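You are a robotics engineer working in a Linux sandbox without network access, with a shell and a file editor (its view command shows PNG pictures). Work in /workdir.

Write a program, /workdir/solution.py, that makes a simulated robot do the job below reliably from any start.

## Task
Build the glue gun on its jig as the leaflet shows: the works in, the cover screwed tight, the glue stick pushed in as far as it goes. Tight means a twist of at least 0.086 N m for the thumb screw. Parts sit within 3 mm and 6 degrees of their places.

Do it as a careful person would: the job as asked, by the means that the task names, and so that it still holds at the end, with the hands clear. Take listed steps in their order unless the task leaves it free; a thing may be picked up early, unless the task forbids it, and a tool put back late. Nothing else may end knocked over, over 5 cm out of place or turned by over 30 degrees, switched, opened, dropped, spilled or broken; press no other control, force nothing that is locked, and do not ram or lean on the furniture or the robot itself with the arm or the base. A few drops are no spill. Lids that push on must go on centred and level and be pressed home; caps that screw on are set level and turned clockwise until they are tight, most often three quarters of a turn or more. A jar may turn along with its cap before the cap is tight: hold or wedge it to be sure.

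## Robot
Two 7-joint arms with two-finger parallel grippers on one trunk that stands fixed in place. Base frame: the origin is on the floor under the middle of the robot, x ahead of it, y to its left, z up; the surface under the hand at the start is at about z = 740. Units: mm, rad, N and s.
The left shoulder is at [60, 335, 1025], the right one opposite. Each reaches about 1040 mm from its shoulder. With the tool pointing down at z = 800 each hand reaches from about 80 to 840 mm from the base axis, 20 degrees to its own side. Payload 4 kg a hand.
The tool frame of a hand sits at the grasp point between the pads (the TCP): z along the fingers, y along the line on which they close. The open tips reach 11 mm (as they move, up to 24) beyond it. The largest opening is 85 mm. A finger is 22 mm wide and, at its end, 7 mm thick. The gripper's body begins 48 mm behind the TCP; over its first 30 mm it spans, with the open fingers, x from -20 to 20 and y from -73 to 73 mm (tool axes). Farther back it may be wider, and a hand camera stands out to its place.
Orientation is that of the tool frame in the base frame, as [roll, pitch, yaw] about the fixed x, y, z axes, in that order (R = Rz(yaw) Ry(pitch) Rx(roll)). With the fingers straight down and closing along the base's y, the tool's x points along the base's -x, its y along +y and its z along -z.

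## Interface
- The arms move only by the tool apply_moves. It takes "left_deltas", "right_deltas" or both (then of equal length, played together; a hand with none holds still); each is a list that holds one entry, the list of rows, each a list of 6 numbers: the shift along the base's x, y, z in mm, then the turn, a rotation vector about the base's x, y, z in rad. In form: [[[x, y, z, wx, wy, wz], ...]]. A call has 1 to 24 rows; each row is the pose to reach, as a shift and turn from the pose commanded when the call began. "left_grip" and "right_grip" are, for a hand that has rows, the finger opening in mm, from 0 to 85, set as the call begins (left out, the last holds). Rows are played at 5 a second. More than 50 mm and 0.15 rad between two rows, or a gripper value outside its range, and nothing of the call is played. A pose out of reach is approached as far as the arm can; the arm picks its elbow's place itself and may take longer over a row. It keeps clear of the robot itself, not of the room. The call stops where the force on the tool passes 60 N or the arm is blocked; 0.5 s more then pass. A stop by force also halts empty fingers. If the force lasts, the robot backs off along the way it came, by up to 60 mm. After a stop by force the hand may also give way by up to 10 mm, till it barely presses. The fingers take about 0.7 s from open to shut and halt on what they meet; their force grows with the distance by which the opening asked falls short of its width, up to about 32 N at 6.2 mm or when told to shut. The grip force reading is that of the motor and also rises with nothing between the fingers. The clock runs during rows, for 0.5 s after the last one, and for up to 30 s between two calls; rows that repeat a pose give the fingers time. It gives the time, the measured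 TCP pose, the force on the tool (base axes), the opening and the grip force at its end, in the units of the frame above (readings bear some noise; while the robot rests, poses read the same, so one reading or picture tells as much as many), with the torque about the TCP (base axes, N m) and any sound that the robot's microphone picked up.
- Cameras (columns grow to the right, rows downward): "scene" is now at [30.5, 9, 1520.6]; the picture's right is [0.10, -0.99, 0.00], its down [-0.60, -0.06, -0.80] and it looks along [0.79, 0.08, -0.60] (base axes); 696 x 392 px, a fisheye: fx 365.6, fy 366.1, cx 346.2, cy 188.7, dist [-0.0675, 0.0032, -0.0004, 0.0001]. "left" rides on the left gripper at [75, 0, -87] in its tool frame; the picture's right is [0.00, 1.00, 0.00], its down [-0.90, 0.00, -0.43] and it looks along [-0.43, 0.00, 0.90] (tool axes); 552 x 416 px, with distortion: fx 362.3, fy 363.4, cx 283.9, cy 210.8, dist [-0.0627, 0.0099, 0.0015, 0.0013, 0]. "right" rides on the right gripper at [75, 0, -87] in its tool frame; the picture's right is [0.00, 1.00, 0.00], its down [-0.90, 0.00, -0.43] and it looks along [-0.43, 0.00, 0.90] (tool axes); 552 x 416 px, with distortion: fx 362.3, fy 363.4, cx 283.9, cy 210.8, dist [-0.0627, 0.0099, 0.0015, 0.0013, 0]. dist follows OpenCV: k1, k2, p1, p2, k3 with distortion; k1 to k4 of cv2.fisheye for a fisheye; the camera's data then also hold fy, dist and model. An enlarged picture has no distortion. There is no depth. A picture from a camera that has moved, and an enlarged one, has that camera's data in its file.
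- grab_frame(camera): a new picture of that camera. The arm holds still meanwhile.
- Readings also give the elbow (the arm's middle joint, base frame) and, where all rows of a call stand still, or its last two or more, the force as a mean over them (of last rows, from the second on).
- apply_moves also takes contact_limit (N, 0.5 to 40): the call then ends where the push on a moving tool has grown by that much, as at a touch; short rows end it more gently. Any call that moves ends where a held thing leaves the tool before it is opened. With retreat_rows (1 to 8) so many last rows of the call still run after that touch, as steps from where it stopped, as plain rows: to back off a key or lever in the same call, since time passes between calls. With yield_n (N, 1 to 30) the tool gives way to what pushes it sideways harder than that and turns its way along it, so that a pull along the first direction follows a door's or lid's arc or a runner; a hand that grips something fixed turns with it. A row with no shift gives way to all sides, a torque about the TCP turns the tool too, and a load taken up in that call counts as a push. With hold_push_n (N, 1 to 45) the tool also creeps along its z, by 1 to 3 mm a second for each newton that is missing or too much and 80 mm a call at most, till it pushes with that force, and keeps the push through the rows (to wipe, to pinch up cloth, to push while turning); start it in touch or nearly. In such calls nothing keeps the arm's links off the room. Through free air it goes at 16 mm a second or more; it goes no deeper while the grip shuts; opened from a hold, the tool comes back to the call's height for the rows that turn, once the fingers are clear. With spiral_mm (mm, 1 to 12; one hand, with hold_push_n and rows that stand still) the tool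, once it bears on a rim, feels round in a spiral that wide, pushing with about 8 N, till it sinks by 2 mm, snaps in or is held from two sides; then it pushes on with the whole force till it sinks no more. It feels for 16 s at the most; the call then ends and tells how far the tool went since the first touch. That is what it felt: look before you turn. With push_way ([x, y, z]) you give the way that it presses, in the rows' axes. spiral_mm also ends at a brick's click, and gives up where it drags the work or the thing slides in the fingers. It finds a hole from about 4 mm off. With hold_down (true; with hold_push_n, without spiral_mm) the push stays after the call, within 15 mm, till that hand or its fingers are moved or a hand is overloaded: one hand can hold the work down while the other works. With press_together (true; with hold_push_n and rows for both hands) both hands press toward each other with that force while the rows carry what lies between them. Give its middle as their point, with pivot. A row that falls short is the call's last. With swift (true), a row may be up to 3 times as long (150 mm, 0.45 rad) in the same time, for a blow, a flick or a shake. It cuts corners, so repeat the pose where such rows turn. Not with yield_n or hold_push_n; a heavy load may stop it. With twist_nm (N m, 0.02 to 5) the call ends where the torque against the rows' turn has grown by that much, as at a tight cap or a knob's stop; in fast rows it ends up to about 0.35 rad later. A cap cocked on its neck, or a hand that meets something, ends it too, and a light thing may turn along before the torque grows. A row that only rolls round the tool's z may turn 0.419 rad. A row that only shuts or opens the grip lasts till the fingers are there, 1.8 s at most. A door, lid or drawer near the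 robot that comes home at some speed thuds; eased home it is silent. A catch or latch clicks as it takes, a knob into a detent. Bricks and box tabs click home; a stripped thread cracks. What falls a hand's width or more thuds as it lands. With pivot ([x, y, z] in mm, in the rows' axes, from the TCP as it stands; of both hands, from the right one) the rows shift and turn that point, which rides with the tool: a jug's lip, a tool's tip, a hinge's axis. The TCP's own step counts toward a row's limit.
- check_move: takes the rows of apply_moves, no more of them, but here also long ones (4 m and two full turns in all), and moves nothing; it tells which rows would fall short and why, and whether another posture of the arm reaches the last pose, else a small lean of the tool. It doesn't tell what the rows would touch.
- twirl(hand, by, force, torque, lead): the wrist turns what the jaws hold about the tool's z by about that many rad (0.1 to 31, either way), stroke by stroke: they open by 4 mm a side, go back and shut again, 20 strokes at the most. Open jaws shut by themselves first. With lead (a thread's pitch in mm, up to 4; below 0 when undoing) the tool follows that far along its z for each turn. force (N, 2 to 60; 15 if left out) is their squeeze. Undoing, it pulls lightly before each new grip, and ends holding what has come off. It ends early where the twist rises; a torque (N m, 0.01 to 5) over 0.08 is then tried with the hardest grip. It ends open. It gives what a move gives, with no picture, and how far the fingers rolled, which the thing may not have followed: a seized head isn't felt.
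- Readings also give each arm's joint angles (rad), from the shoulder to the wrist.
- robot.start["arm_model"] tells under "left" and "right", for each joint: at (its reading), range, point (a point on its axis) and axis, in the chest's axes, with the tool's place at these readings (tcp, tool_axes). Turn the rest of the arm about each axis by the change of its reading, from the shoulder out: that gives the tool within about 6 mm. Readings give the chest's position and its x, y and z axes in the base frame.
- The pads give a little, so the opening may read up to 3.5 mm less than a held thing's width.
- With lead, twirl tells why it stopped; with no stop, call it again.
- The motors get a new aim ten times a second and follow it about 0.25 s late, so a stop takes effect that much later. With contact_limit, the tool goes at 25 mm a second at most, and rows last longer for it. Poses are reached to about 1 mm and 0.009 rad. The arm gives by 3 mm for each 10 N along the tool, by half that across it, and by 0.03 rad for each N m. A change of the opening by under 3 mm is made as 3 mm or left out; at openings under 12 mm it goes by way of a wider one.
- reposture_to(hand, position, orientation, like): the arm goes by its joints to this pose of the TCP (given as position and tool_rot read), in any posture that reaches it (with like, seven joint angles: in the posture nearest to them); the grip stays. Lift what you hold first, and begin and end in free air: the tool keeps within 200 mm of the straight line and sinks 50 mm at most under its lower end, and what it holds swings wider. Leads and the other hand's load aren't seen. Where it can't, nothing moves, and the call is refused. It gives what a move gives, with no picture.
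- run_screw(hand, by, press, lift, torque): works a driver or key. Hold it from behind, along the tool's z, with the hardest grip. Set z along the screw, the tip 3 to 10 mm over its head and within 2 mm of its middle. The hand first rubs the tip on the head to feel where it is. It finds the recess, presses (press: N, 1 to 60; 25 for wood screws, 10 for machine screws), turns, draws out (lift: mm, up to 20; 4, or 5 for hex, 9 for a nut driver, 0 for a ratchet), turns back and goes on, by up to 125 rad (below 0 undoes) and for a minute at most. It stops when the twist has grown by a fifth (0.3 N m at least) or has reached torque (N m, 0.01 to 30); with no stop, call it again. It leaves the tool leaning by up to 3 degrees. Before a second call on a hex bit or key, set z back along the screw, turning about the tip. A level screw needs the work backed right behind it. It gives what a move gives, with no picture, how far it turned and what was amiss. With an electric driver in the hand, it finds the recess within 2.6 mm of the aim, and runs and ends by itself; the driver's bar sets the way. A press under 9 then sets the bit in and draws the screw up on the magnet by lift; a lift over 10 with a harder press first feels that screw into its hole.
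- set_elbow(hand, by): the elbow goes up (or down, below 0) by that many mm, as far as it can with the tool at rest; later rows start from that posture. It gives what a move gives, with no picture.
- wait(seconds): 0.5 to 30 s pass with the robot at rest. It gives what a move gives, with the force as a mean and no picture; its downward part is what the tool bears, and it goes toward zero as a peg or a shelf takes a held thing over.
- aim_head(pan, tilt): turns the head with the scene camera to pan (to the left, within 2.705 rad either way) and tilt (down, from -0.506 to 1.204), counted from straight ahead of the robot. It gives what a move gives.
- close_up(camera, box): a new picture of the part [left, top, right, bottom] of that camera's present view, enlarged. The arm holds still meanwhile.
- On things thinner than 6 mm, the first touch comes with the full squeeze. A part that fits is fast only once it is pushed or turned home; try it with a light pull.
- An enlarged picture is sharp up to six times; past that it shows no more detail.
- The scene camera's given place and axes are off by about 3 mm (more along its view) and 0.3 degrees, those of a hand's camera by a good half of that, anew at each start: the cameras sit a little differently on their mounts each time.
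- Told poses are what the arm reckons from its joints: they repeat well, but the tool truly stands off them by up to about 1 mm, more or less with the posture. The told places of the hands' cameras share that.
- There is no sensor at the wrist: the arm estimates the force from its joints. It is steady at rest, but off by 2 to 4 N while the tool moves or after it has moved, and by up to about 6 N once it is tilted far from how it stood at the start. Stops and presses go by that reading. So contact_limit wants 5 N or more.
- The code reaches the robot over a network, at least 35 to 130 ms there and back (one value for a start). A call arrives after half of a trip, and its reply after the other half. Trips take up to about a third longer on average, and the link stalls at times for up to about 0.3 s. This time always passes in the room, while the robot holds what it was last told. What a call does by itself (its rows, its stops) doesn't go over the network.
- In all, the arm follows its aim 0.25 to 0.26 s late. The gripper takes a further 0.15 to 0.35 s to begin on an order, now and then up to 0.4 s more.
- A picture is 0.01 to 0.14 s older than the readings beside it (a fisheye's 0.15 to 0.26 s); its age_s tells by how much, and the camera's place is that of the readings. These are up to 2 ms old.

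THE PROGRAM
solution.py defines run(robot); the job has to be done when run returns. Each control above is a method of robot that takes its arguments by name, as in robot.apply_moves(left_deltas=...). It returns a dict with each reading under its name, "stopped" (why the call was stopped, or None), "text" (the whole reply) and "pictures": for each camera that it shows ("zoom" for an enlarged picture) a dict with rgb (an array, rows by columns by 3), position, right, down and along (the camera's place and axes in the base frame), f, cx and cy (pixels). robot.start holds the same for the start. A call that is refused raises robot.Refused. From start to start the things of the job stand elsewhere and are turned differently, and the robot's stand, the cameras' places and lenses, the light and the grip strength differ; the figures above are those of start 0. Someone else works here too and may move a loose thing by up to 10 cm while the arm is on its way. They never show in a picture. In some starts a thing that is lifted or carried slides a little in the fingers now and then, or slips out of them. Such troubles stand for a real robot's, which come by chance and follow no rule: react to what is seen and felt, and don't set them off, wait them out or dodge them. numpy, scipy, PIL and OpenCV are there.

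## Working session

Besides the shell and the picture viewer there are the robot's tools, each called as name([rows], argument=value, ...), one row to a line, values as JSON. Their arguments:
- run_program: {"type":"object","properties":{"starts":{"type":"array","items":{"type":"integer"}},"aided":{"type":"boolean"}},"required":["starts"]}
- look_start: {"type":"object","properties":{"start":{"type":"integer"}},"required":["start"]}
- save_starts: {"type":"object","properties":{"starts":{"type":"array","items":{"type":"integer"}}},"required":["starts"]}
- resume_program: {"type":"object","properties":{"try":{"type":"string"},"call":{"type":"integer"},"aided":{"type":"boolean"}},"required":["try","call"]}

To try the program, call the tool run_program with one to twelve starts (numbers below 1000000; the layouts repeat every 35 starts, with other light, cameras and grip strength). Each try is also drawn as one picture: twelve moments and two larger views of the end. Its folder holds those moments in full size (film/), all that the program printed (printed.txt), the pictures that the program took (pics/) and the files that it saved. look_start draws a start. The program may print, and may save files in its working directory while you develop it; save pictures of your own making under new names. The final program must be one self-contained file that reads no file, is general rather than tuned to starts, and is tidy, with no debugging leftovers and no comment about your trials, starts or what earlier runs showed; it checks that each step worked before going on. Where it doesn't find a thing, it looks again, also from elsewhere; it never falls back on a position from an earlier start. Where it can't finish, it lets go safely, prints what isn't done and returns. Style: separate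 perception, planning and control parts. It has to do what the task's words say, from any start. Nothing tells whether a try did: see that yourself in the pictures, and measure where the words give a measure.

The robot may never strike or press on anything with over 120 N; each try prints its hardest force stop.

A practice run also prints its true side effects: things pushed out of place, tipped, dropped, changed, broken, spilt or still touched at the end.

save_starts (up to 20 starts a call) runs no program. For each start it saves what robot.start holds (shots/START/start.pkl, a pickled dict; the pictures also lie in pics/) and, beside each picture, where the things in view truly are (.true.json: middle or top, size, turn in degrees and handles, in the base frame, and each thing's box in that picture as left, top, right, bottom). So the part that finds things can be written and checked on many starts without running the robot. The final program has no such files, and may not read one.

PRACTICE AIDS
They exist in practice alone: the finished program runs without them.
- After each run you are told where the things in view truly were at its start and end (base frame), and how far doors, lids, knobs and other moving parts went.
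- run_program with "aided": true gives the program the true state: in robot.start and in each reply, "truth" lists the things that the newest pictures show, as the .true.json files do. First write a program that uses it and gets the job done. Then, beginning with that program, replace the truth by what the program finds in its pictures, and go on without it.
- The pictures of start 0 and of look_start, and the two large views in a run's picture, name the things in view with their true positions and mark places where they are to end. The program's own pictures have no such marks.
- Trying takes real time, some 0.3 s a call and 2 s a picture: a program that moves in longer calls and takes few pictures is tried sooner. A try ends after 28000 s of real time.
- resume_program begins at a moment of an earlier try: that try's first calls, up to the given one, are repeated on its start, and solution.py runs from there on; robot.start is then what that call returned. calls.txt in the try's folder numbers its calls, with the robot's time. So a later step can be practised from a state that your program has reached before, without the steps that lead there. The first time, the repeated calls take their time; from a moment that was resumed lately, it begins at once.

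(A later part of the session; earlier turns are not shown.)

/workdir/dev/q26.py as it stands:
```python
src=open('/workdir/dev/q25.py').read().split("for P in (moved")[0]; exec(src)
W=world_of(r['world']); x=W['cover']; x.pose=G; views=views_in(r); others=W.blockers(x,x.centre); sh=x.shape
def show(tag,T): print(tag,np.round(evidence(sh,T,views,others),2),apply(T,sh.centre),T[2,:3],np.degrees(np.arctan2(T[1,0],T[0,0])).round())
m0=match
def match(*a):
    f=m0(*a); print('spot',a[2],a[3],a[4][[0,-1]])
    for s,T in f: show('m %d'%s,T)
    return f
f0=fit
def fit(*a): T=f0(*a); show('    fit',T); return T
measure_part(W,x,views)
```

```bash
cd /workdir && cat src/60_control.py; sed -n 1,330p src/70_job.py
```

```text
# ======================================================================================
# Control: the cameras and the arms
# ======================================================================================

TOUCHED = "row's line"


class Camera:
    def __init__(self, robot, name):
        self.robot, self.name = robot, name
        self.lens = robot.start["pictures"][name]
        self.size = np.array(self.lens["rgb"].shape[1::-1])
        self.correction, self.gain = np.eye(4), np.ones(3)

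    def pixel_of(self, point, T):
        """Where a point lies in the plain picture when the camera stands at T, and its scale."""
        lens, local = self.lens, apply(inverse(T), point)
        ray = local[:2] / max(local[2], 1.0)
        radius = np.linalg.norm(ray) + 1e-9
        if lens["model"] == "fisheye":
            angle = np.arctan(radius)
            ray *= angle / radius * np.polyval([*lens["dist"][::-1], 1], angle ** 2)
        else:
            ray *= np.polyval([*lens["dist"][1::-1], 1], min(radius, 1) ** 2)
        place = ray * (lens["f"], lens["fy"]) + (lens["cx"], lens["cy"])
        return place, lens["f"] / np.linalg.norm(local)

    def close_up(self, centre, radius, T, aspect):
        place, scale = self.pixel_of(centre, T)
        half = np.minimum(max(34, radius * scale) * np.array([aspect, 1]), self.size / 2 - 1)
        place = np.clip(place, half, self.size - 1 - half)
        frame = [int(value) for value in np.r_[place - half, place + half].round()]
        return self.robot.close_up(camera=self.name, box=frame)["pictures"]["zoom"]


class Head(Camera):
    def __init__(self, robot):
        super().__init__(robot, "scene")
        robot.aim_head(pan=0.0, tilt=0.85)
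        self.pose = camera_pose(robot.grab_frame(camera="scene")["pictures"]["scene"])
        spot = np.array([400, 0, TABLE])
        self.gain = white_balance(self.look(spot, 400), spot, (50, 300))

    def look(self, centre, radius):
        return View(self.close_up(centre, radius, self.pose, 1.0), self.correction, self.gain)


class Arm(Camera):
    """An arm with its gripper and camera. aim is the pose that the robot was last told."""

    def __init__(self, robot, side):
        super().__init__(robot, side)
        self.side = side
        self.read(robot.start)
        self.aim, self.samples = self.pose, 6
        self.mount = inverse(self.pose) @ camera_pose(self.lens)
        self.home = hand_pose((380, 430 * SIGNS[side], 1040), 65 * SIGNS[side])
        self.load = np.zeros((0, 3))
        self.height_errors = [0.5]

    def read(self, reply):
        turned = Rotation.from_euler("xyz", reply[self.side + "_tool_rot"]).as_matrix()
        self.pose = pose(turned, reply[self.side + "_position"])
        self.width = reply[self.side + "_width"]
        self.force = np.array(reply[self.side + "_wrist_force"])
        self.roll = -SIGNS[self.side] * np.degrees(reply[self.side + "_joint angles"][6])
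        return reply["stopped"]

    def play(self, rows, grip=None, **options):
        options[self.side + "_deltas"] = [np.asarray(rows, float).tolist()]
        if grip is not None:
            options[self.side + "_grip"] = float(min(grip, 85))
        return self.read(self.robot.apply_moves(**options))

    def follow(self, poses, grip=None, free=False, **options):
        """Pass through the poses; returns why the robot stopped short, if it did."""
        for first in range(0, len(poses), 22):
            part, before = poses[first:first + 22], self.aim
            stopped = self.play([difference(T, before) for T in part], grip, **options)
            self.aim = part[-1]
            (distance, angle), push = gap(self.pose, self.aim), np.linalg.norm(self.force)
            if stopped and TOUCHED in stopped:
                passed = [T for A, B in zip([before, *part], part) for T in line(A, B, 0.1)]
                self.aim = min(passed, key=lambda T: np.hypot(*gap(T, self.pose)))
                self.samples = min(self.samples, 4)
            elif stopped or max(distance, 2 * angle) > (4 if free else 10 + 1.5 * push):
                self.aim, self.samples = self.pose, 1
            elif free and part[-1] is poses[-1]:
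                self.samples = min(self.samples + 1, 12)
                self.aim = nudged(self.aim, difference(self.pose, self.aim) / self.samples)
            if stopped:
                return stopped
        return None

    def move(self, goal, step=20.0, **options):
        """Go straight to the goal."""
        return self.follow(line(self.aim, goal, step) + [goal], **options)

    def feel(self, poses, force):
        """Pass through the poses until something pushes back; returns whether it did.

        A stop that leaves no push behind was a jolt in the arm's own joints.
        """
        while True:
            before = self.pose[:3, 3]
            stopped = self.follow(poses, contact_limit=force)
            if not stopped or TOUCHED not in stopped:
                return bool(stopped)
            way = self.pose[:3, 3] - before
            if np.linalg.norm(way) < 2 or self.force @ unit(way) < -3.5:
                return True
            poses = poses[np.argmin([gap(T, self.aim)[0] for T in poses]):]

    def touch(self, goal, force, step=3.0):
        """Go straight towards the goal until something pushes back; returns whether it did."""
        return self.feel(line(self.aim, goal, step), force)

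    def withdraw(self):
        """Draw the fingers back along the pads, then up."""
        back = backed(self.aim, 12)
        self.follow(line(self.aim, back, 4) + line(back, moved(back, 25 * Z), 9))

    def travel(self, goal, ground, grip=None):
        """Go to the goal over everything on the table; returns whether the hand got there."""
        for _ in range(2):
            outline = np.vstack([*hand_skin(0, 85), self.load])
            route = plan_route(self.side, self.roll, self.aim, goal, outline, ground)
            if self.follow(route, grip, free=True):
                return False
            distance, angle = gap(self.pose, goal)
            if distance < 4 and angle < 2:
                return True
        return False

    def bear_down(self, force):
        """Keep pushing down with a force until the hand is moved again."""
        self.play(np.zeros((8, 6)), hold_push_n=force, push_way=[0, 0, -1], hold_down=True)
        self.aim, self.samples = self.pose, 1

    def jaws(self, width):
        self.play([np.zeros(6)], width)
        return self.width

    def look(self, centre, radius):
        picture = self.close_up(centre, radius, self.pose @ self.mount, self.size[0] / self.size[1])
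        view = View(picture, self.pose @ self.correction @ inverse(self.pose), self.gain)
        view.blockers = [(finger_shape(round(self.width)), self.pose, 0.5)]
        return view

    def calibrate(self):
        """Learn the camera's colour cast and its true place; returns how well that went."""
        spot = np.r_[self.pose[:2, 3], TABLE]
        self.gain = self.gain * white_balance(self.look(spot, 80), spot, (50, 50))
        self.correction, views, widths = np.eye(4), [], []
        for width in (44, 22):
            widths.append(self.jaws(width))
            view = self.look(apply(self.pose, 12 * Z), width / 2 + 8)
            view.pose, view.blockers = inverse(self.pose) @ view.pose, []
            views.append(view)
        self.correction, share = mount_error(widths, views)
        return share


# ======================================================================================
# The job: looking
# ======================================================================================


class Stuck(Exception):
    """A step that cannot be done."""


class Bench:
    """The robot at its table: brings arms out and home, and looks for things."""

    def __init__(self, robot):
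        self.robot, self.world = robot, World()
        self.arms = {side: Arm(robot, side) for side in SIGNS}
        self.arm, self.head = self.arms["left"], None

    def ground(self, *left_out):
        return Ground(self.world, *left_out)

    def park(self, *arms):
        for arm in arms:
            if gap(arm.pose, arm.home)[0] > 10:
                arm.travel(arm.home, self.ground())

    def other(self):
        """The arm that is not at work."""
        return next(arm for arm in self.arms.values() if arm is not self.arm)

    def use(self, side):
        """The arm of a side, with the other one out of its way."""
        self.arm = self.arms[side]
        self.park(self.other())
        return self.arm

    def prepare(self):
        """Calibrate the cameras and find everything."""
        self.park(*self.arms.values())
        for arm in self.arms.values():
            for aside in (0, 120, 240):
                if aside:
                    arm.travel(moved(arm.home, -aside * SIGNS[arm.side] * Y), self.ground())
                if arm.calibrate() > 0.55:
                    break
            self.park(arm)
        self.head, housing = Head(self.robot), self.world["housing"]
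        self.find_large_things()
        rough = housing.pose
        housing.pose = refine(housing.kind, rough, self.views_of(housing.centre, 230, 115), 13, 1.5, 0.3)
        housing.pose = moved(levelled(housing.pose), Z * (JIG_TOP - housing.pose[2, 3]))
        housing.placed = True
        self.head.correction = shift(*apply(housing.pose, housing.shape.centre) - apply(rough, housing.shape.centre))
        for thing in self.world.known(housing):
            thing.pose = self.head.correction @ thing.pose
        self.world["jig"].pose = housing.pose
        for side, arm in self.arms.items():
            sign = SIGNS[side]
            arm.home[1, 3] = sign * min(sign * arm.home[1, 3], sign * self.world.middle[1] + 420)
        self.park(*self.arms.values())
        self.find_small_things()

    def find_large_things(self):
        world = self.world
        things = [world[name] for name in ("housing", "cover", "right board", "left board", "leaflet")]
        for thing in things:
            thing.pose = thing.pose if thing.placed else None
        world.clutter = []
        for middle, radius in (((620, 0), 560), ((680, 150), 420), ((680, -150), 420)):
            wide = self.head.look(np.r_[middle, JIG_TOP], radius)
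            find_fixtures(world, wide, self.head.look)
            world.clutter = world.clutter or find_clutter(world, wide)
            if all(thing.pose is not None for thing in things):
                return
        missing = [thing.name for thing in things if thing.pose is None]
        if missing != ["cover"]:
            raise Stuck("found no " + ", no ".join(missing))

    def find_small_things(self):
        world = self.world
        loose = [t for t in world.things.values() if not t.placed and t.name not in (*FIXTURES, "cover")]
        rows = ([self.head.look(world.middle + (x, y, 0), 160) for y in range(-450, 451, 150)]
                for x in (-40, -290, 150))
        find_parts(world, loose, rows)

    def survey(self, _):
        """Find all loose things anew with the head camera."""
        self.park(*self.arms.values())
        self.find_large_things()
        self.find_small_things()

    def scan(self, part):
        """Search the table for a part with the hand cameras."""
        spots = itertools.product((360, 180, 0, -180, -360), (50, -110, -250))
        find_parts(self.world, [part], (self.views_of(self.world.middle + (x, y, 0), 290, 150, 1)
                                        for y, x in spots))

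    def views_of(self, point, distance, radius, count=2, axis=0 * Z):
        """Pictures of a point that one hand takes from different sides."""
        ground = self.ground()
        costs = {side: plan_view(side, arm.aim, point, distance, [], ground)[1]
                 - 2 * (arm is self.arm) for side, arm in self.arms.items()}
        arm, views, eyes = self.use(min(costs, key=costs.get)), [], []
        for _ in range(count + 2):
            goal, cost = plan_view(arm.side, arm.aim, point, distance, eyes, ground, axis)
            if len(views) < count and np.isfinite(cost):
                eyes.append(apply(goal, CAMERA))
                arm.travel(goal, ground, 85)
                view = arm.look(point, radius)
                view.pose = moved(view.pose, Z * np.median(arm.height_errors))
                views += [view] * bool(view.off_centre(point) < 0.3)
        return views

    def inspect(self, part):
        """Measure a part and what lies around it from near by; returns whether it is there."""
        world, spot, rise = self.world, part.centre, None
        if part.name == "stick" and world.uppermost.overlaps(part.shape, part.pose):
            spot = apply(world["housing"].pose, (105, 0, BORE))
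        distance, radius = (230, 115) if part.shape.reach > 60 else (180, 55)
        views = self.views_of(spot, distance, radius, axis=part.pose[:3, 0] * (part.name == "stick"))
        if not views:
            return False
        anchor = world["jig"] if part.name == "cover" else world.uppermost
        if anchor in world.near(spot, 40):
            rise = remeasure_anchor(world, anchor, spot, views)
        T = measure_part(world, part, views)
        if T is None:
            return False
        part.pose, part.sure = T, True
        for thing in world.known(part):
            if not (thing.sure or thing.placed or thing.name in FIXTURES) and thing.overlaps(part.shape, T):
                thing.pose = None
        flat = lying_flat(world, part) if rise is None else None
        if flat is not None:
            part.pose, rise = flat, apply(flat, part.shape.centre)[2] - part.centre[2]
        if rise is not None:
            self.arm.height_errors.append(np.median(self.arm.height_errors) + rise)
        remeasure_around(world, part, views)
        return True

    def gauge_gun(self):
        """Measure anew where the gun lies."""
        gun = self.world.uppermost
        remeasure_anchor(self.world, gun, gun.centre, self.views_of(gun.centre, 250, 130))

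    def locate(self, part):
        """Measure a part where it was last seen, or else search for it."""
        if part.pose is not None and self.inspect(part):
            return
        for search in (self.survey, self.scan) * 2:
            part.pose = None
            search(part)
            for guess in part.guesses[:3]:
                part.pose, part.sure = guess, False
                if self.inspect(part):
                    return
        part.pose = None
        raise Stuck(f"the {part.name} is nowhere to be seen")


# ======================================================================================
# The job: handling
# ======================================================================================

HOVER = 30.0


class Handler:
    """Picks parts up, puts them in or down, and works on them."""

    def __init__(self, bench):
        self.bench, self.world = bench, bench.world
        self.part = self.in_hand = self.width = None

    @property
    def arm(self):
        return self.bench.arm

    def straddle(self, part, transfer):
        """Bring the open fingers round a part; returns its pose in the hand if that worked."""
        arm, shape = self.bench.use(transfer.side), part.shape
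        T, others = transfer.start, self.world.blockers(part, part.centre)
        above = moved(backed(T @ transfer.grasp, 12), 23 * Z)
        if not arm.travel(above, self.bench.ground(), transfer.opening):
            return None
        view = arm.look(apply(T @ transfer.grasp, 15 * Z), min(25 + shape.reach, 90))
        T = fit(shape, T, [view], (1, 1, 0.3, 0.01, 0.01, 1 / shape.reach), NEAR_REACHES, others)
        part.quality = evidence(shape, T, [view], others), gap(T, transfer.start)
        if evidence(shape, T, [view], others)[0] < 0.3:
            return None
        hand = T @ transfer.grasp
        arm.feel(line(arm.aim, backed(hand, 12), 5) + line(backed(hand, 12), hand, 3), 9)
        x, _, z = apply(inverse(hand), arm.pose[:3, 3])
        if np.hypot(x, z) < 2.5:
            return shift(-x, 0, -z) @ inverse(transfer.grasp)
        self.arm.withdraw()
        return None

    def pick(self, part, transfer):
        """Grip a part and lift it; returns whether it came along."""
        in_hand = self.straddle(part, transfer)
        if in_hand is not None:
            width = self.arm.jaws(0)
            if abs(width - transfer.width) < 1.5 or transfer.end is None and width > 3:
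                self.part, self.width = part, round(width, 0) if transfer.end is None else transfer.width
                self.note_grip(in_hand)
                self.arm.move(moved(self.arm.aim, 25 * Z), 8)
                if self.holds():
                    return True
            self.release(transfer.opening)
        part.sure = False
        return False

    def note_grip(self, in_hand):
        self.in_hand, self.arm.load = in_hand, apply(in_hand, self.part.shape.corners)

    def holds(self):
        """Whether the part is still between the fingers; if so, its pose is brought up to date."""
        there = abs(self.arm.width - self.width) < 3
        if there:
            self.part.pose = self.arm.pose @ self.in_hand
        return there

    def release(self, opening):
        self.arm.jaws(opening)
        self.part, self.arm.load = None, np.zeros((0, 3))
        self.arm.withdraw()

    def hand_for(self, T):
        """The hand pose that brings the held part to T."""
        return T @ inverse(self.in_hand)

    def carry(self, T):
        """Take the held part to T; returns whether it got there."""
        return self.arm.travel(self.hand_for(T), self.bench.ground(self.part)) and self.holds()

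    def sight(self, anchor, goal, doubt):
        """Hover over a goal, and measure the held part and its anchor in the same picture.

        The cover hovers to one side, as it would hide the housing.
        Returns the goal as corrected, or None if the part cannot be brought there.
        """
        arm, part = self.arm, self.part
        aside = 70 * SIGNS[arm.side] * Y * bool(anchor and part.name == "cover")
        if not self.carry(moved(goal, HOVER * Z + aside)):
            return None
        point = apply(arm.pose, 15 * Z) - 0.4 * HOVER * Z
        view = arm.look(point, min(30 + part.shape.reach, 90))
        part.pose = measure_held(part, arm.pose, view, doubt)
        self.note_grip(inverse(arm.pose) @ part.pose)
        if anchor:
            tie = inverse(anchor.pose) @ goal
            remeasure_anchor(self.world, anchor, point, [view])
            goal = anchor.pose @ tie
        hand = self.hand_for(goal)[None]
        ground = self.bench.ground(part)
        cost = (ground.cramp(moved(hand, 2 * Z), self.width, self.width + 1)
                + ground.strain(arm.side, moved(hand, 20 * Z) @ shift(z=8)))
        return goal if np.isfinite(cost).all() else None

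    def lower(self, T, beyond):
        """Lower the held part until it touches or is beyond T; returns how far above T it is."""
        arm, hand = self.arm, self.hand_for(T)
        arm.touch(pose(arm.aim[:3, :3], np.r_[arm.aim[:2, 3], hand[2, 3] - beyond]), 9)
        return arm.pose[2, 3] - hand[2, 3]

    def wiggle(self, pivot):
        """Feel around with the part barely pressed down, so that it can drop in."""
        arm, degrees = self.arm, min(3, 120 / self.part.shape.reach)
        base = moved(arm.aim, Z * (arm.pose[2, 3] - arm.aim[2, 3] - 0.5))
        offsets = [shift(*pivot) @ turn(Z, degrees * k) @ shift(*-pivot) for k in (0, 0.5, -0.5, 1, -1)]
        offsets += [shift(*point) for point in circle(0 * Z, Z, 2.6, 8)] + [np.eye(4)]
        arm.follow([offset @ base for offset in offsets for _ in range(2)])

    def insert(self, goal):
        """Lower the held part into its opening, trying spot after spot; returns if it went in."""
        arm, hand, name = self.arm, self.hand_for(goal), self.part.kind.name
        entry, level = ENTRIES[name], HOVER - 4
        search = Search(apply(hand, CAMERA) - goal[:3, 3], entry)
        for _ in range(9):
            arm.move(moved(hand, search.next_aim() + level * Z), 10)
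            tried, height = (arm.pose - hand)[:3, 3] * (1, 1, 0), self.lower(goal, 2)
            if entry.inside - 1 < height < entry.caught and name != "screw" and self.holds():
                self.wiggle(goal[:3, 3])
                height = self.lower(goal, 2)
            if height <= entry.inside or not self.holds():
                break
            search.missed(tried, height < entry.caught)
            level = max(entry.free, height + 2.5)
            arm.move(moved(arm.aim, Z * (hand[2, 3] + level - arm.aim[2, 3])), 5)
        return height <= entry.inside

    def put(self, transfer):
        """Put the held part where the transfer ends; returns whether it found its way there."""
        arm, goal = self.arm, transfer.end
        for attempt in range(3):
            goal = self.sight(transfer.anchor, goal, attempt > 0)
            if goal is None:
                break
            if not transfer.anchor:
                arm.move(moved(self.hand_for(goal), (HOVER - 4) * Z))
                self.lower(goal, 0.5)
            there = not transfer.anchor or self.insert(goal)
            if not self.holds():
                break
            if there:
                self.release(opening_for(self.width, True))
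                return True
        self.lay_down()
        return False

    @contextmanager
    def jig_held(self):
        """Hold the jig down with the free hand, so that a push on the gun does not slide it."""
        bench, helper, gun = self.bench, self.bench.other(), self.world["housing"].pose
        ground = bench.ground(self.part)
        _, hand = plan_press(apply(gun, JIG_HOLD), ground, [helper.side], gun[:3, 0])
        if helper.travel(moved(hand, 10 * Z), ground, 0) and helper.touch(moved(hand, -8 * Z), 8, 2):
            helper.bear_down(25)
        try:
            yield
        finally:
            helper.withdraw()
            bench.park(helper)

    def feed(self, transfer):
        """Thread the held stick into the rear of the gun; returns whether it went in."""
        housing, aloft = self.world["housing"], shift(-105, 0, 6)
        tie = inverse(housing.pose) @ transfer.end
```

```bash
cd /workdir && sed -n 330,700p src/70_job.py
```

```text
        tie = inverse(housing.pose) @ transfer.end
        if self.sight(self.world["cover"], housing.pose @ aloft @ tie, True) is not None:
            start, way = housing.pose @ tie, -housing.pose[:3, 0]
            if self.carry(start):
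                with self.jig_held():
                    if self.thread(self.hand_for(start), way):
                        self.drive(moved(self.hand_for(start), (STICK_OUT - STICK_HOME) * way), way)
                        return True
        self.lay_down()
        return False

    def thread(self, hand, way):
        """Feel for the opening with the stick's tip, and push it through the guide."""
        arm = self.arm
        for offset in (0 * Z, *circle(0 * Z, way, 4.4, 6), *circle(0 * Z, way, 9, 8)):
            start, depth = moved(hand, offset), np.inf
            arm.move(start, 6)
            for force in (10, 18, 26):
                if depth > STICK_OUT - GUIDE_MOUTH and self.holds():
                    arm.touch(moved(start, (50 + force) * way), force, 3)
                    depth = (arm.pose - start)[:3, 3] @ way
                    if depth > 45 and self.holds():
                        return True
            if not self.holds():
                break
            arm.move(start, 6)
        return False

    def drive(self, home, way):
        """Push the held stick on until it stops, the hand then being at home, and let it go."""
        arm = self.arm
        arm.move(moved(home, way * (way @ (arm.aim - home)[:3, 3])), 2)
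        for force in (13, 18, 24, 30):
            before = arm.pose
            arm.touch(moved(home, (10 + force) * way), force, 3 if force < 15 else 2)
            short = way @ (home - arm.pose)[:3, 3]
            if not self.holds() or short < -4 or short < 3 and gap(arm.pose, before)[0] < 1.5:
                break
        arm.move(moved(arm.aim, way * (way @ (arm.pose - arm.aim)[:3, 3])))
        self.release(opening_for(self.width, True))

    def push_stick(self, stick, transfer):
        """Grip the stick where it juts out of the gun, and push it further in."""
        in_hand = self.straddle(stick, transfer)
        if in_hand is not None:
            with self.jig_held():
                self.arm.jaws(0)
                self.part, self.width, self.in_hand = stick, transfer.width, in_hand
                self.drive(self.hand_for(transfer.end), -self.world["housing"].pose[:3, 0])

    def lay_down(self):
        """Set whatever the hand holds down on a free spot, the same way up."""
        part = self.part
        if self.holds():
            T = plan_rest(self.world, part, self.arm.side, self.in_hand, self.width)
            if self.carry(moved(T, HOVER * Z)):
                self.lower(T, 8)
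        if not self.holds():
            T = self.arm.pose @ self.in_hand
            below = Relief(self.world.bodies(part), 0.0).under(apply(T, part.shape.points))
            part.pose = part.kind.resting(T, np.percentile(below, 80))
        part.sure = False
        self.release(self.width + 15)

    def press(self, side, hand, force):
        """Press down with the shut fingers from a hand pose."""
        arm = self.bench.use(side)
        if arm.travel(moved(hand, 8 * Z), self.bench.ground(), 0):
            arm.touch(moved(hand, -30 * Z), force, 2)
            self.arm.withdraw()

    def swing(self, part, transfer):
        """Push a part that turns on a pin to where the transfer ends, between the open fingers."""
        if self.straddle(part, transfer) is not None:
            self.arm.move(transfer.end @ transfer.grasp, 1.5)
            self.arm.withdraw()

    def stroke(self, point, first, degrees):
        """Turn a screw clockwise, let go and swing back; returns whether the fingers held it."""
        arm, upright = self.arm, first[2, 2] < -0.9999
        angles = np.linspace(0, degrees, int(np.ceil(degrees / (22 if upright else 8))) + 1)
        poses = [shift(*point) @ turn(Z, -angle) @ shift(*-point) @ first for angle in angles]
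        held = abs(arm.jaws(0) - 16) < 2 and not arm.follow(poses[1:]) and abs(arm.width - 16) < 2
        arm.jaws(25)
        return held and not arm.follow(poses[-2::-1] + [first])

    def turn_screw(self, screw, boss, count):
        """Give a screw count turns; returns whether it then stands still under a full grip."""
        world, ground = self.world, self.bench.ground(screw)
        cover = world["cover"]
        point = apply(cover.pose, (*boss, 0))
        strokes = plan_strokes(point, ground, self.arm.side)
        if strokes is None:
            raise Stuck(f"no hand can turn the {screw.name}")
        arm = self.bench.use(strokes.side)

        def look():
            view = arm.look(point + HEAD * Z, 42)
            remeasure_anchor(world, cover, point, [view])
            return knurl_phase(view, apply(cover.pose, (*boss, HEAD)))

        if not arm.travel(moved(strokes.first, 20 * Z), self.bench.ground(), 25):
            return False
        look()
        first = moved(strokes.first, apply(cover.pose, (*boss, 0)) - point)
        point, phases = apply(cover.pose, (*boss, 0)), []
        arm.move(moved(first, 18 * Z))
        arm.touch(first, 9)
        sweeps = [strokes.sweep] * int(np.ceil(360 * count / strokes.sweep))
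        if gap(arm.pose, first)[0] < 2.5 and all(self.stroke(point, first, s) for s in sweeps):
            screw.pose = world["housing"].pose @ screw_at(boss, 0)
            phases = [look() for _ in range(2) if self.stroke(point, first, 50)]
        self.arm.withdraw()
        return len(phases) == 2 and alike(*phases) > 0.5


# ======================================================================================
# The job: its steps
# ======================================================================================


class Job:
    def __init__(self, robot):
        self.bench = Bench(robot)
        self.world, self.hands = self.bench.world, Handler(self.bench)

    @property
    def gun(self):
        return self.world["housing"].pose

    def error(self, part, place):
        """The shift and the turn (degrees) by which a part is off a place, in the gun's frame."""
        T = part.kind.nearest(inverse(self.gun) @ part.pose, place)
        return np.split(difference(T, place) * np.repeat([1, 180 / np.pi], 3), 2)

    def within(self, part, place, aside, above, degrees):
        offset, turned = self.error(part, place)
        return np.hypot(*offset[:2]) < aside and offset[2] < above and np.linalg.norm(turned) < degrees

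    def bring(self, part, places, done, put=None, sides=tuple(SIGNS)):
        """Move a part to places in the gun's frame until done() holds; returns the tries made."""
        bench, shunned = self.bench, {side: [] for side in SIGNS}
        part.placed = False
        for tries in range(14):
            bench.locate(part)
            if done():
                part.placed = True
                return tries
            goal = Place([self.gun @ place for place in places], self.world.uppermost, sides)
            ground, side = bench.ground(part), bench.arm.side
            transfer = (plan_transfer(part.kind, part.pose, goal, stages_for(self.world, part),
                                      ground, side, shunned)
                        or plan_scoop(part, ground, side, shunned))
            if transfer is None:
                part.pose = None if tries % 2 else part.pose
                part.sure = False
            elif not self.hands.pick(part, transfer):
                shunned[transfer.side].append(transfer.start @ transfer.grasp)
            elif transfer.end is None:
                self.hands.lay_down()
            elif not (put if put and transfer.final else self.hands.put)(transfer):
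                shunned[transfer.side].append(transfer.end @ transfer.grasp)
        raise Stuck(f"the {part.name} does not get to its place")

    def fit_work(self, name):
        """Put one of the works into the housing; returns whether it had to be moved."""
        part, seat = self.world[name], seat_of(name)
        above, degrees = {"cell": (7, 10), "trigger": (1.8, 25)}.get(name, (1.6, 5))
        tries = self.bring(part, [shift(z=4.5 * (name == "cell")) @ seat],
                           lambda: self.within(part, seat, 2.2, above, degrees))
        if name == "cell":
            self.press_cell()
        if name == "trigger":
            self.align_trigger(3.5)
        return tries > 0

    def press_cell(self):
        cell, seat = self.world["cell"], seat_of("cell")
        for force in (22, 32, 40, 40, 40, None):
            if self.within(cell, seat, 2.2, 1.2, 2):
                return
            if force:
                T = cell.kind.nearest(cell.pose, self.gun @ seat)
                point = apply(T, (0, np.clip(600 * T[2, 1], -22, 22), 0)) + 9 * Z
                sides = self.bench.arm.side, self.bench.other().side
                side, hand = plan_press(point, self.bench.ground(cell), sides)
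                self.hands.press(side, hand, force)
                cell.pose = self.gun @ seat
                self.bench.locate(cell)
        raise Stuck("the cell does not go home")

    def align_trigger(self, tolerance):
        """Swing the trigger on its pin until it points as the leaflet shows."""
        bench, trigger, seat = self.bench, self.world["trigger"], seat_of("trigger")
        shunned = {side: [] for side in SIGNS}
        for attempt in range(8):
            angle = self.error(trigger, seat)[1][2]
            if abs(angle) < tolerance + 0.25 * attempt:
                return
            goal = nudged(trigger.pose, np.r_[0, 0, 0, -Z * np.radians(angle + 2.2 * np.sign(angle))])
            transfer = plan_transfer(LEVER, trigger.pose, Place([goal]), [],
                                     bench.ground(trigger), bench.arm.side, shunned, True)
            if transfer:
                self.hands.swing(trigger, transfer)
                shunned[transfer.side].append(transfer.start @ transfer.grasp)
            bench.inspect(trigger)
        raise Stuck("the trigger stays askew")

    def check_works(self):
        for _ in range(4):
            if not any([self.fit_work(name) for name in WORKS]):
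                return
        raise Stuck("the works do not stay in their places")

    def fit_cover(self):
        bench, cover, seat = self.bench, self.world["cover"], shift(z=COVER_TOP)
        checked = False

        def make_ready():
            nonlocal checked
            bench.locate(cover)
            checked = np.linalg.norm(cover.centre - self.world["housing"].centre) > 160
            if checked:
                self.check_works()

        def put(transfer):
            if not checked:
                self.hands.lay_down()
            elif self.hands.put(transfer):
                return True
            make_ready()
            return False

        def seated():
            heights = apply(cover.pose, np.c_[BOSSES, np.zeros(3)])[:, 2] - JIG_TOP - COVER_TOP
            cover.heights = heights
            return self.within(cover, seat, 4, 3, 3) and heights.max() < 1.5

        make_ready()
        self.bring(cover, [seat], seated, put)
        cover.pose = moved(levelled(cover.pose), Z * (JIG_TOP + COVER_TOP - cover.pose[2, 3]))
        cover.placed = False
        self.world.move(self.world["housing"], cover.pose @ inverse(seat))
        cover.placed = True

    def fit_screw(self, screw, boss):
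        seat, still = screw_at(boss, 0), False
        for _ in range(8):
            self.bring(screw, [screw_at(boss, LET_GO)], lambda: self.within(screw, seat, 5, 12, 20))
            rise = self.error(screw, seat)[0][2]
            if still and rise < 2.5:
                return
            still = self.hands.turn_screw(screw, boss, np.clip(rise / PITCH + 0.6, 0.8, 7))
        raise Stuck(f"the {screw.name} does not get tight")

    def fit_stick(self):
        bench, stick, home = self.bench, self.world["stick"], stick_at(STICK_HOME)
        shunned, sides = {side: [] for side in SIGNS}, ["left" if self.gun[1, 0] > 0 else "right"]

        for _ in range(4):
            self.bring(stick, [stick_at(STICK_OUT), stick_at(20), home],
                       lambda: self.world.threaded(stick.pose), self.hands.feed, sides)
            if self.error(stick, home)[0][0] < 1.8:
                return
            transfer = plan_transfer(stick.kind, stick.pose, Place([self.gun @ home], None, sides), [],
                                     bench.ground(stick), bench.arm.side, shunned, True)
            if transfer:
                self.hands.push_stick(stick, transfer)
        raise Stuck("the stick does not go home")

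    def finish(self):
        if not any(self.bench.inspect(self.world["trigger"]) for _ in range(3)):
            raise Stuck("the trigger is not to be seen")
        self.align_trigger(2.5)

    def steps(self):
        yield "the survey of the table", self.bench.prepare
        for name in WORKS:
            yield "the " + name, partial(self.fit_work, name)
        yield "the cover", self.fit_cover
        for screw, boss in zip(self.world.screws, BOSSES):
            yield "the " + screw.name, partial(self.fit_screw, screw, boss)
        yield "the glue stick", self.fit_stick
        yield "the last check of the trigger", self.finish

    def trouble_with(self, action):
        """Carry out an action; returns what kept it from its end, if anything did."""
        try:
            action()
        except Exception as reason:
            return reason
        return None

    def let_go(self):
        if self.hands.part:
            self.hands.lay_down()
        self.bench.park(*self.bench.arms.values())

    def run(self):
        steps, failures = list(self.steps()), 0
        while steps and failures < 2:
            trouble = self.trouble_with(steps[0][1])
            if trouble:
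                failures += 1
                self.trouble_with(self.let_go)
                self.trouble_with(self.bench.gauge_gun)
            else:
                steps, failures = steps[1:], 0
        if steps:
            print(f"Stopped: {trouble}. Not done:", ", ".join(name for name, _ in steps))
        self.trouble_with(self.let_go)


def run(robot):
    Job(robot).run()
```

```bash
cd /workdir && OMP_NUM_THREADS=1 timeout 500 python dev/q26.py 2>&1 | tail -60; cat dev/lib.py; cat dev/dbg.py
```

```text
4.951096534729004
[ 673.171 -119.25   780.669] [-0.163 -0.125  0.979] (np.float64(0.6719966996950131), np.float64(410.30002496478437))
spot [ 673.171 -119.25   780.669] 36.25168471007803 [737.  780.2]
m 383 [  0.26 -41.65] [ 676.919 -113.902  773.346] [0. 0. 1.] -90.0
m 226 [  0.17 -52.14] [638.519 -86.702 747.746] [0. 0. 1.] 90.0
m 85 [  0.21 -72.7 ] [ 684.919 -110.702  746.146] [0. 0. 1.] -6.0
m 15 [  0.18 -61.9 ] [692.919 -86.702 744.546] [0. 0. 1.] 21.0
    fit [ 0.31 11.45] [ 675.12  -114.416  773.363] [-0.  0.  1.] -90.0
    fit [  0.2  -38.94] [637.471 -86.954 746.806] [0. 0. 1.] 91.0
    fit [  0.22 -60.73] [ 685.251 -109.172  746.637] [ 0. -0.  1.] -6.0
    fit [  0.2 -39.8] [692.239 -86.139 744.144] [ 0. -0.  1.] 22.0
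    fit [  0.46 143.86] [ 673.929 -116.493  783.107] [ 0. -0.  1.] -91.0
    fit [  0.53 196.17] [ 674.019 -115.988  785.333] [ 0.001 -0.058  0.998] -91.0
    fit [  0.48 164.84] [ 673.966 -116.092  784.675] [ 0. -0.  1.] -91.0
    fit [  0.48 195.75] [ 673.869 -113.124  777.814] [-0.098 -0.102  0.99 ] -91.0
    fit [ 0.4  96.99] [ 673.707 -113.135  777.303] [-0.  0.  1.] -91.0
import glob,pickle,sys,time,os
for _f in sorted(glob.glob('/workdir/src/*.py')): exec(compile(open(_f).read(),_f,'exec'))
sys.path.insert(0,"/workdir/dev"); import vz
np.set_printoptions(precision=3,suppress=True,linewidth=160)
def toolpose(p): return pose(Rotation.from_euler('xyz',p['rpy']).as_matrix(),p['tcp'])
def rgb(view): return (np.clip(view.light,0,1)**(1/2.2)*255).astype(np.uint8)
def drawv(view,items,scale=1,others=()):
    im=cv2.resize(rgb(view),None,fx=scale,fy=scale,interpolation=cv2.INTER_CUBIC)
    for shape,T in items:
        t=Trace(view,shape,T,others)
        for u,o in zip((view.project(t.points)+.5)*scale-.5,t.outline): cv2.circle(im,(int(u[0]*16),int(u[1]*16)),12,(255,0,255) if o else (0,255,255),-1,cv2.LINE_AA,4)
    return im
TN = {"sleeve": "red stick sleeve", "carriage": "white feed carriage", "guide": "black stick guide", "heater": "heater", "pilot light": "pilot light module", "switch": "power switch",
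      "trigger": "glue gun trigger", "cell": "battery cell", "screw": "thumb screw", "stick": "long glue stick", "charging module": "charging module", "housing": "glue gun housing", "cover": "glue gun cover"}
def mkview(r,gain=1):
    P=r['pose']; v=View(dict(right=P[:3,0],down=P[:3,1],along=P[:3,2],position=P[:3,3],f=r['focal'],cx=r['middle'][0],cy=r['middle'][1],rgb=cv2.imdecode(r['png'],1)),np.eye(4),gain)
    if r['cam']!='scene' and r['tag']!='cal': v.blockers=[(finger_shape(round(r['width'])),r['hand'],.5)]
    v.tag,v.cam,v.centre=r['tag'],r['cam'],r.get('centre'); return v
def datafiles(): return {int(f.split('_start')[1].split('/')[0]):f for f in sorted(glob.glob('/workdir/runs/*/data.pkl'))}
def load(s):
    d=pickle.load(open(datafiles()[s],'rb'))
    if s==19:
        from_=pickle.load(open('/workdir/data/fix19.pkl','rb'))
        for r in d['views']:
            if r['cam']=='left' and r['tag']!='cal': r['pose']=r['hand']@from_@inverse(r['hand'])@r['pose']
    g={}; w=mkview(d['views'][0]); g['scene']=white_balance(w,np.array([400,0,740.]),(50,300))
    for cam in SIGNS: g[cam]=np.array(TABLE_TONE)/np.median(mkview([r for r in d['views'] if r['cam']==cam and r['tag']=='cal'][1]).light[20:200,230:320].reshape(-1,3),0)
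    return [mkview(r,g[r['cam']]) for r in d['views']],d['truth']
def d6(A, B): return difference(A, B) * [1, 1, 1, 57.3, 57.3, 57.3]
def records(run):
    f=open('/workdir/runs/%s/rec.pkl'%run,'rb')
    while True:
        try: yield pickle.load(f)
        except (EOFError,pickle.UnpicklingError): return
def world_of(snap):
    w=World()
    for n,v in snap[0].items(): t=w[n]; t.pose,t.sure,t.placed=v[:3]; t.guesses=[g for g in v[3] if np.shape(g)==(4,4)]
    w.clutter=[(Shape([Solid(*np.split(c,2),0.0,"table")],(),1000),np.eye(4)) for c in snap[1]]; return w
def views_in(r):
    out=[]
    for d in r['views']:
        P=d['pose']; v=View(dict(right=P[:3,0],down=P[:3,1],along=P[:3,2],position=P[:3,3],f=d['focal'],cx=d['middle'][0],cy=d['middle'][1],rgb=cv2.imdecode(d['jpg'],1)),np.eye(4),d['gain'])
        v.hand=d['hand']
        if v.hand: v.blockers=[(finger_shape(round(v.hand[1])),v.hand[0],.5)]
        out.append(v)
    return out
import json
def picview(run,n,gain=1):
    d=json.load(open('/workdir/runs/%s/pics/%03d_zoom.json'%(run,n))); d['rgb']=cv2.imread('/workdir/runs/%s/pics/%03d_zoom.png'%(run,n))[...,::-1]
    return View(d,np.eye(4),gain)
def wide_of(run):
    n=int(sorted(glob.glob('/workdir/runs/%s/pics/*_scene.png'%run))[1].split('/')[-1][:3])
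    g=white_balance(picview(run,n+1),np.array([400,0,740.]),(50,300)); return picview(run,n+2,g)


# ---- development hooks ----
import time, pickle, traceback, resource, base64, zlib
np.set_printoptions(precision=1, suppress=True, linewidth=200)
cv2.setNumThreads(1)
LOG = open("log.txt", "w"); REC = open("rec.pkl", "wb"); CLOCK = [0.0, 0]; PICS = []; JOB = []; T0 = time.time(); RESUME = None; LAST = None
def d6(A, B): return difference(A, B) * [1, 1, 1, 57.3, 57.3, 57.3]
def fmt(x):
    if isinstance(x, (tuple, list)): return "(" + " ".join(map(fmt, x)) + ")"
    return "%.2f" % x if isinstance(x, (float, np.floating)) else str(x)
def log(*a): print("%4d c%d" % tuple(CLOCK), *map(fmt, a), file=LOG, flush=True)
def note(view, items, tag):
    im = (np.clip(view.light * 1.3, 0, 1) ** (1 / 2.2) * 255).astype(np.uint8)
    for shape, T in items:
        t = Trace(view, shape, T)
        for u, o in zip(view.project(t.points), t.outline): cv2.circle(im, (int(u[0] * 16), int(u[1] * 16)), 12, (255, 0, 255) if o else (0, 255, 255), -1, cv2.LINE_AA, 4)
    cv2.putText(im, "%d %s" % (len(PICS), tag), (5, 20), 0, .7, (255, 0, 0), 2); cv2.imwrite("n%03d.jpg" % len(PICS), im[..., ::-1]); PICS.append(tag); return "n%d" % (len(PICS) - 1)
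def hook(owner, name):
    def deco(f):
        orig = owner[name] if isinstance(owner, dict) else getattr(owner, name)
        g = lambda *a, **k: f(orig, *a, **k)
        if isinstance(owner, dict): owner[name] = g
        else: setattr(owner, name, g)
    return deco
def snap(w): return {n: (t.pose, t.sure, t.placed, list(t.guesses)) for n, t in w.things.items()}, [sh.solids[0].corners for sh, _ in w.clutter]
def record(what, views, **k):
    pickle.dump(dict(what=what, call=CLOCK[1], side=JOB[0].bench.arm.side, world=snap(JOB[0].world), views=[dict(jpg=v.jpg, gain=v.gain, pose=v.pose, focal=v.focal, middle=v.middle, hand=getattr(v, "hand", None)) for v in views], **k), REC); REC.flush()
@hook(View, "__init__")
def _(f, s, picture, correction, gain): f(s, picture, correction, gain); s.jpg, s.gain = cv2.imencode(".jpg", picture["rgb"], [cv2.IMWRITE_JPEG_QUALITY, 98, cv2.IMWRITE_JPEG_SAMPLING_FACTOR, cv2.IMWRITE_JPEG_SAMPLING_FACTOR_444])[1], gain
@hook(Arm, "look")
def _(f, s, *a): v = f(s, *a); v.hand = s.pose, s.width; return v
class Spy:
    def __init__(self, robot): self._r = robot
    def __getattr__(self, n):
        f = getattr(self._r, n)
        if not callable(f) or n == "Refused": return f
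        def g(**k):
            CLOCK[1] += 1; r = f(**k); CLOCK[0] = r.get("time", CLOCK[0])
            extra = [l for l in r["text"].split("\n") if l and not l.startswith(("left", "right", "time", "chest", "head", "stopped")) and n == "apply_moves"]
            extra = [l for l in extra if "so far" not in l]
            if r.get("stopped") and ("contact_limit" not in k or "row's line" not in r["stopped"]) or any("sound" in l or "heard" in l for l in extra): log("   !", n, str(r.get("stopped"))[:110], [l[:110] for l in extra])
            for side in SIGNS:
                if side + "_deltas" in k or k.get("hand") == side: print(CLOCK[1], side, *r[side + "_position"], *r[side + "_tool_rot"], *r[side + "_elbow"], *r[side + "_joint angles"], file=TRC, flush=True)
            return r
        return g
TRC = open("trace.txt", "w")
G = globals()
@hook(G, "measure_part")
def _(f, w, p, views):
    record("part", views, name=p.name); before = p.centre; T = f(w, p, views); P = p.pose if T is None else T
    log("  measure", p.name, "ok" if T is not None else "NOTFOUND", p.quality, "at", apply(P, p.shape.centre), "moved", apply(P, p.shape.centre) - before, "up", P[2, :3].round(2).tolist(), [note(v, [(p.shape, P)], p.name) for v in views]); return T
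@hook(G, "measure_held")
def _(f, p, hand, view, doubt):
    record("held", [view], name=p.name, doubt=doubt); T = f(p, hand, view, doubt); d = d6(inverse(hand) @ T, inverse(hand) @ p.pose); log("  held", p.quality, d, note(view, [(p.shape, T)], "held " + p.name)); return T
@hook(G, "remeasure_anchor")
def _(f, w, a, point, views):
    record("anchor", views, name=a.name, point=point); P = a.pose; r = f(w, a, point, views); log("  anchor", a.name, a.quality, d6(a.pose, P)[[0, 1, 5]], "rise", r, note(views[0], [(a.shape, a.pose)], "anchor") if a.quality[0] < .5 else ""); return r
@hook(G, "sightings")
def _(f, w, parts, views): record("find", views, names=[p.name for p in parts]); return f(w, parts, views)
@hook(G, "find_parts")
def _(f, w, parts, batches):
    f(w, parts, batches); sc = lambda T: int(next(s for s, _, P in find_parts.found if P is T))
    log("find_parts", [(p.name, p.centre.round(), [sc(T) for T in p.guesses[:3]]) for p in parts if p.pose is not None], *(["MISSING", p.name] for p in parts if p.pose is None))
@hook(G, "find_large")
def _(f, t, *a): f(t, *a); log("find_large", t.name, [apply(T, t.shape.centre).round() for T in t.guesses] or "MISSING")
@hook(G, "plan_scoop")
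def _(f, *a): p = f(*a); log(" SCOOP", p and (p.side, p.width, p.cost)); return p
@hook(G, "plan_transfer")
def _(f, kind, *a):
    t = time.process_time(); p = f(kind, *a); tl = lambda T: int(np.degrees(np.arccos(min(1, -(T @ p.grasp)[2, 2]))))
    if p is None: record("noplan", [], name=kind.name, T=a[0], goal=a[1].poses)
    log(" plan", kind.name, p and (p.side, p.width, "final" if p.final else "stage", p.cost, tl(p.start), tl(p.end)) or "NONE", "%.1fs" % (time.process_time() - t)); return p
@hook(G, "plan_strokes")
def _(f, *a): p = f(*a); log(" strokes", p and (p.side, p.sweep, p.tilt)); return p
@hook(G, "knurl_phase")
def _(f, view, top): record("knurl", [view], top=top); note(view, [], "knurl"); return f(view, top)
@hook(G, "alike")
def _(f, a, b): r = f(a, b); log("  alike", r, np.linalg.norm(a), np.linalg.norm(b), "n%d" % (len(PICS) - 1)); return r
@hook(Handler, "pick")
def _(f, s, part, tr):
    part.quality = None; r = f(s, part, tr); log(" pick" if r else " PICK FAILED", part.quality, "width", s.arm.width, "" if r else s.arm.last); return r
@hook(Arm, "jaws")
def _(f, s, w):
    r = f(s, w)
    if w == 0: s.last = r
    return r
Arm.last = None
@hook(Handler, "stroke")
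def _(f, s, *a):
    r = f(s, *a)
    if not r: log("  STROKE FAILED", s.arm.last, s.arm.width)
    return r
@hook(Handler, "lower")
def _(f, s, T, b):
    h = f(s, T, b); log("  lower", h, "xy", d6(s.arm.pose, s.hand_for(T))[[0, 1, 3, 4, 5]], "F", s.arm.force); return h
@hook(Handler, "lay_down")
def _(f, s): log(" LAY DOWN", s.arm.width); return f(s)
TRACE = [False]
@hook(Arm, "follow")
def _(f, s, poses, *a, **k):
    r = f(s, poses, *a, **k)
    if TRACE[0] and not k.get("free"): log("    at", apply(inverse(JOB[0].gun), s.pose[:3, 3]), "F", s.force, "stop" if r else "")
    return r
for _n in ("press", "drive", "swing", "thread"):
    @hook(Handler, _n)
    def _(f, s, *a, _n=_n): log(" " + _n); TRACE[0] = True; r = f(s, *a); TRACE[0] = False; return r
@hook(Arm, "feel")
def _(f, s, poses, force):
    c = CLOCK[1]; r = f(s, poses, force)
    if CLOCK[1] - c > int(np.ceil(len(poses) / 22)): log("   feel again", CLOCK[1] - c, r, s.force)
    return r
@hook(Search, "__init__")
def _(f, s, sight, play): f(s, sight, play); s.u = unit(sight * (1, 1, 0)); s.n = 0; s.el = np.degrees(np.arccos(unit(sight)[2]))
@hook(Search, "next_aim")
def _(f, s):
    a = f(s); s.n += 1
    if s.n > 1: log("  peck", s.n, "toward camera %.1f aside %.1f" % (a @ s.u, a @ np.cross(Z, s.u)), "ray", s.el)
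    return a
@hook(Arm, "bear_down")
def _(f, s, force): p = s.pose; f(s, force); log("  bear down", s.side, d6(s.pose, p), "F", s.force, "tilt", np.degrees(np.arccos(-s.pose[2, 2])))
@hook(Job, "error")
def _(f, s, p, place):
    e = f(s, p, place); key = (CLOCK[1], p.name)
    if np.linalg.norm(e[0]) < (160 if p.name == "stick" else 25) and key != getattr(s, "key", None): s.key = key; log("  error", p.name, e, getattr(p, "heights", ""))
    return e
@hook(Arm, "travel")
def _(f, s, goal, *a):
    r = f(s, goal, *a)
    if not r: log("  TRAVEL SHORT", s.side, d6(s.pose, goal), "goal", goal[:3, 3], np.array(posture(s.side, goal)), "roll", s.roll)
    return r
@hook(Arm, "calibrate")
def _(f, s): r = f(s); log("calibrate", s.side, r, d6(s.correction, np.eye(4)), s.gain); return r
@hook(Job, "trouble_with")
def _(f, s, action):
    r = f(s, action)
    if r:
        log("TROUBLE", "".join(traceback.format_exception(r))[-600:] if not isinstance(r, Stuck) else r)
        if not RETRY: raise r
    return r
RETRY = True
def slim(c): return {k: (dict(v, rgb=None) if k == "lens" else v) for k, v in c.__dict__.items() if k != "robot"}
@hook(Job, "steps")
def _(f, s):
    steps = list(f(s)); names = [n for n, _ in steps]
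    for name, step in steps[names.index(RESUME["name"]) + 1 if RESUME else 0:names.index(LAST) + 1 if LAST else None]:
        def g(name=name, step=step):
            log("==", name); step(); b = s.bench
            pickle.dump(dict(name=name, clock=list(CLOCK), world=snap(s.world), arms={k: slim(a) for k, a in b.arms.items()}, head=slim(b.head), side=b.arm.side), open("state%d.pkl" % CLOCK[1], "wb"))
        yield name, g
def revive(cls, d, robot): o = cls.__new__(cls); o.__dict__.update(d); o.robot = robot; return o
def make_job(robot):
    if not RESUME: return Job(robot)
    job = Job.__new__(Job); b = job.bench = Bench.__new__(Bench); b.robot, b.world = robot, World(); CLOCK[:] = RESUME["clock"]
    b.arms = {k: revive(Arm, d, robot) for k, d in RESUME["arms"].items()}; b.arm, b.head = b.arms[RESUME["side"]], revive(Head, RESUME["head"], robot)
    for n, v in RESUME["world"][0].items(): t = b.world[n]; t.pose, t.sure, t.placed, t.guesses = v
    b.world.clutter = [(Shape([Solid(*np.split(c, 2), 0.0, "table")], (), 1000), np.eye(4)) for c in RESUME["world"][1]]
    job.world, job.hands = b.world, Handler(b); return job
def run(robot):
    job = make_job(Spy(robot)); JOB.append(job)
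    try: G.get("experiment", Job.run)(job)
    except Exception: print(traceback.format_exc()[-300:])
    log("== end"); print("t %d calls %d real %d cpu %d MB %d" % (*CLOCK, time.time() - T0, time.process_time(), resource.getrusage(0).ru_maxrss / 1024))
```

```bash
cd /workdir && grep -n "shut_in" old/*/40_survey.py | head; cat tmp/ed1.py | head -20; cat dev/q16.py; ls old; ls runs | tail -40
```

```text
old/src_039/40_survey.py:268:    shut_in = results and part.name in WORKS and world["cover"].placed
old/src_039/40_survey.py:272:        if shut_in:
old/src_040/40_survey.py:270:    shut_in = results and part.name in WORKS and world["cover"].placed
old/src_040/40_survey.py:274:        if shut_in:
import re
def sub(path, old, new, count=1):
    s = open(path).read()
    assert s.count(old) >= 1, (path, old)
    assert count != 1 or s.count(old) == 1, (path, old, s.count(old))
    open(path, "w").write(s.replace(old, new))
def cut(path, start, end, new=""):
    s = open(path).read(); i = s.index(start); j = s.index(end, i + 1) if end else len(s)
    open(path, "w").write(s[:i] + new + s[j:])
exec(open('/workdir/dev/lib.py').read())
from multiprocessing import Pool
import re
cv2.setNumThreads(1)
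names=sys.argv[2].split(','); pat=sys.argv[1]
def one(run):
    out=[]; L=open('/workdir/runs/%s/log.txt'%run).read().split('\n'); seen={}
    for r in records(run):
        if r['what']=='part' and r['name'].split()[0] in names:
            W=world_of(r['world']); x=W[r['name']]
            if not W['cover'].placed and x.name=='trigger' and 'all' not in names: continue
            seen[x.name]=seen.get(x.name,0)+1
            if seen[x.name]>7: continue
            old=[l for l in L if ' c%d '%r['call'] in l and 'measure' in l][0]; m=re.search(r'(ok|NOTFOUND) \((.*?)\) at \[(.*?)\]',old)
            t=time.time(); T=measure_part(W,x,views_in(r)); c=None if T is None else apply(T,x.shape.centre)
            same=(T is None)==(m[1]!='ok') and (T is None or np.abs(c-np.array(m[3].split(),float)).max()<1)
            g=inverse(W['housing'].pose)
            if not same or T is None or x.quality[0]<.5: out.append('%s c%d %s old %s (%s) %s | new %s %s %s %.0fs'%(run[4:],r['call'],x.name,m[1],m[2],apply(g,np.array(m[3].split(),float)).round(1),np.round(x.quality,2),None if T is None else apply(g,c).round(1),None if T is None else T[2,:3].round(2),time.time()-t))
    return '\n'.join(out+['%s %s'%(run,seen)])
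with Pool(2) as p: print(*[x for x in p.map(one,[os.path.basename(d) for d in sorted(glob.glob('/workdir/runs/'+pat))],1) if x],sep='\n')
s6a
s7a
s8a
src_039
src_040
src_s2
038_start0
038_start14
038_start15
038_start19
038_start2
038_start4
038_start6
038_start8
039_start0
039_start1
039_start14
039_start15
039_start19
039_start2
039_start3
039_start4
039_start5
039_start6
039_start7
039_start8
040_start1
040_start14
040_start15
040_start2
040_start3
040_start5
040_start7
040_start8
041_start1
041_start10
041_start11
041_start12
041_start13
041_start15
041_start3
041_start4
041_start5
041_start6
041_start7
041_start8
```

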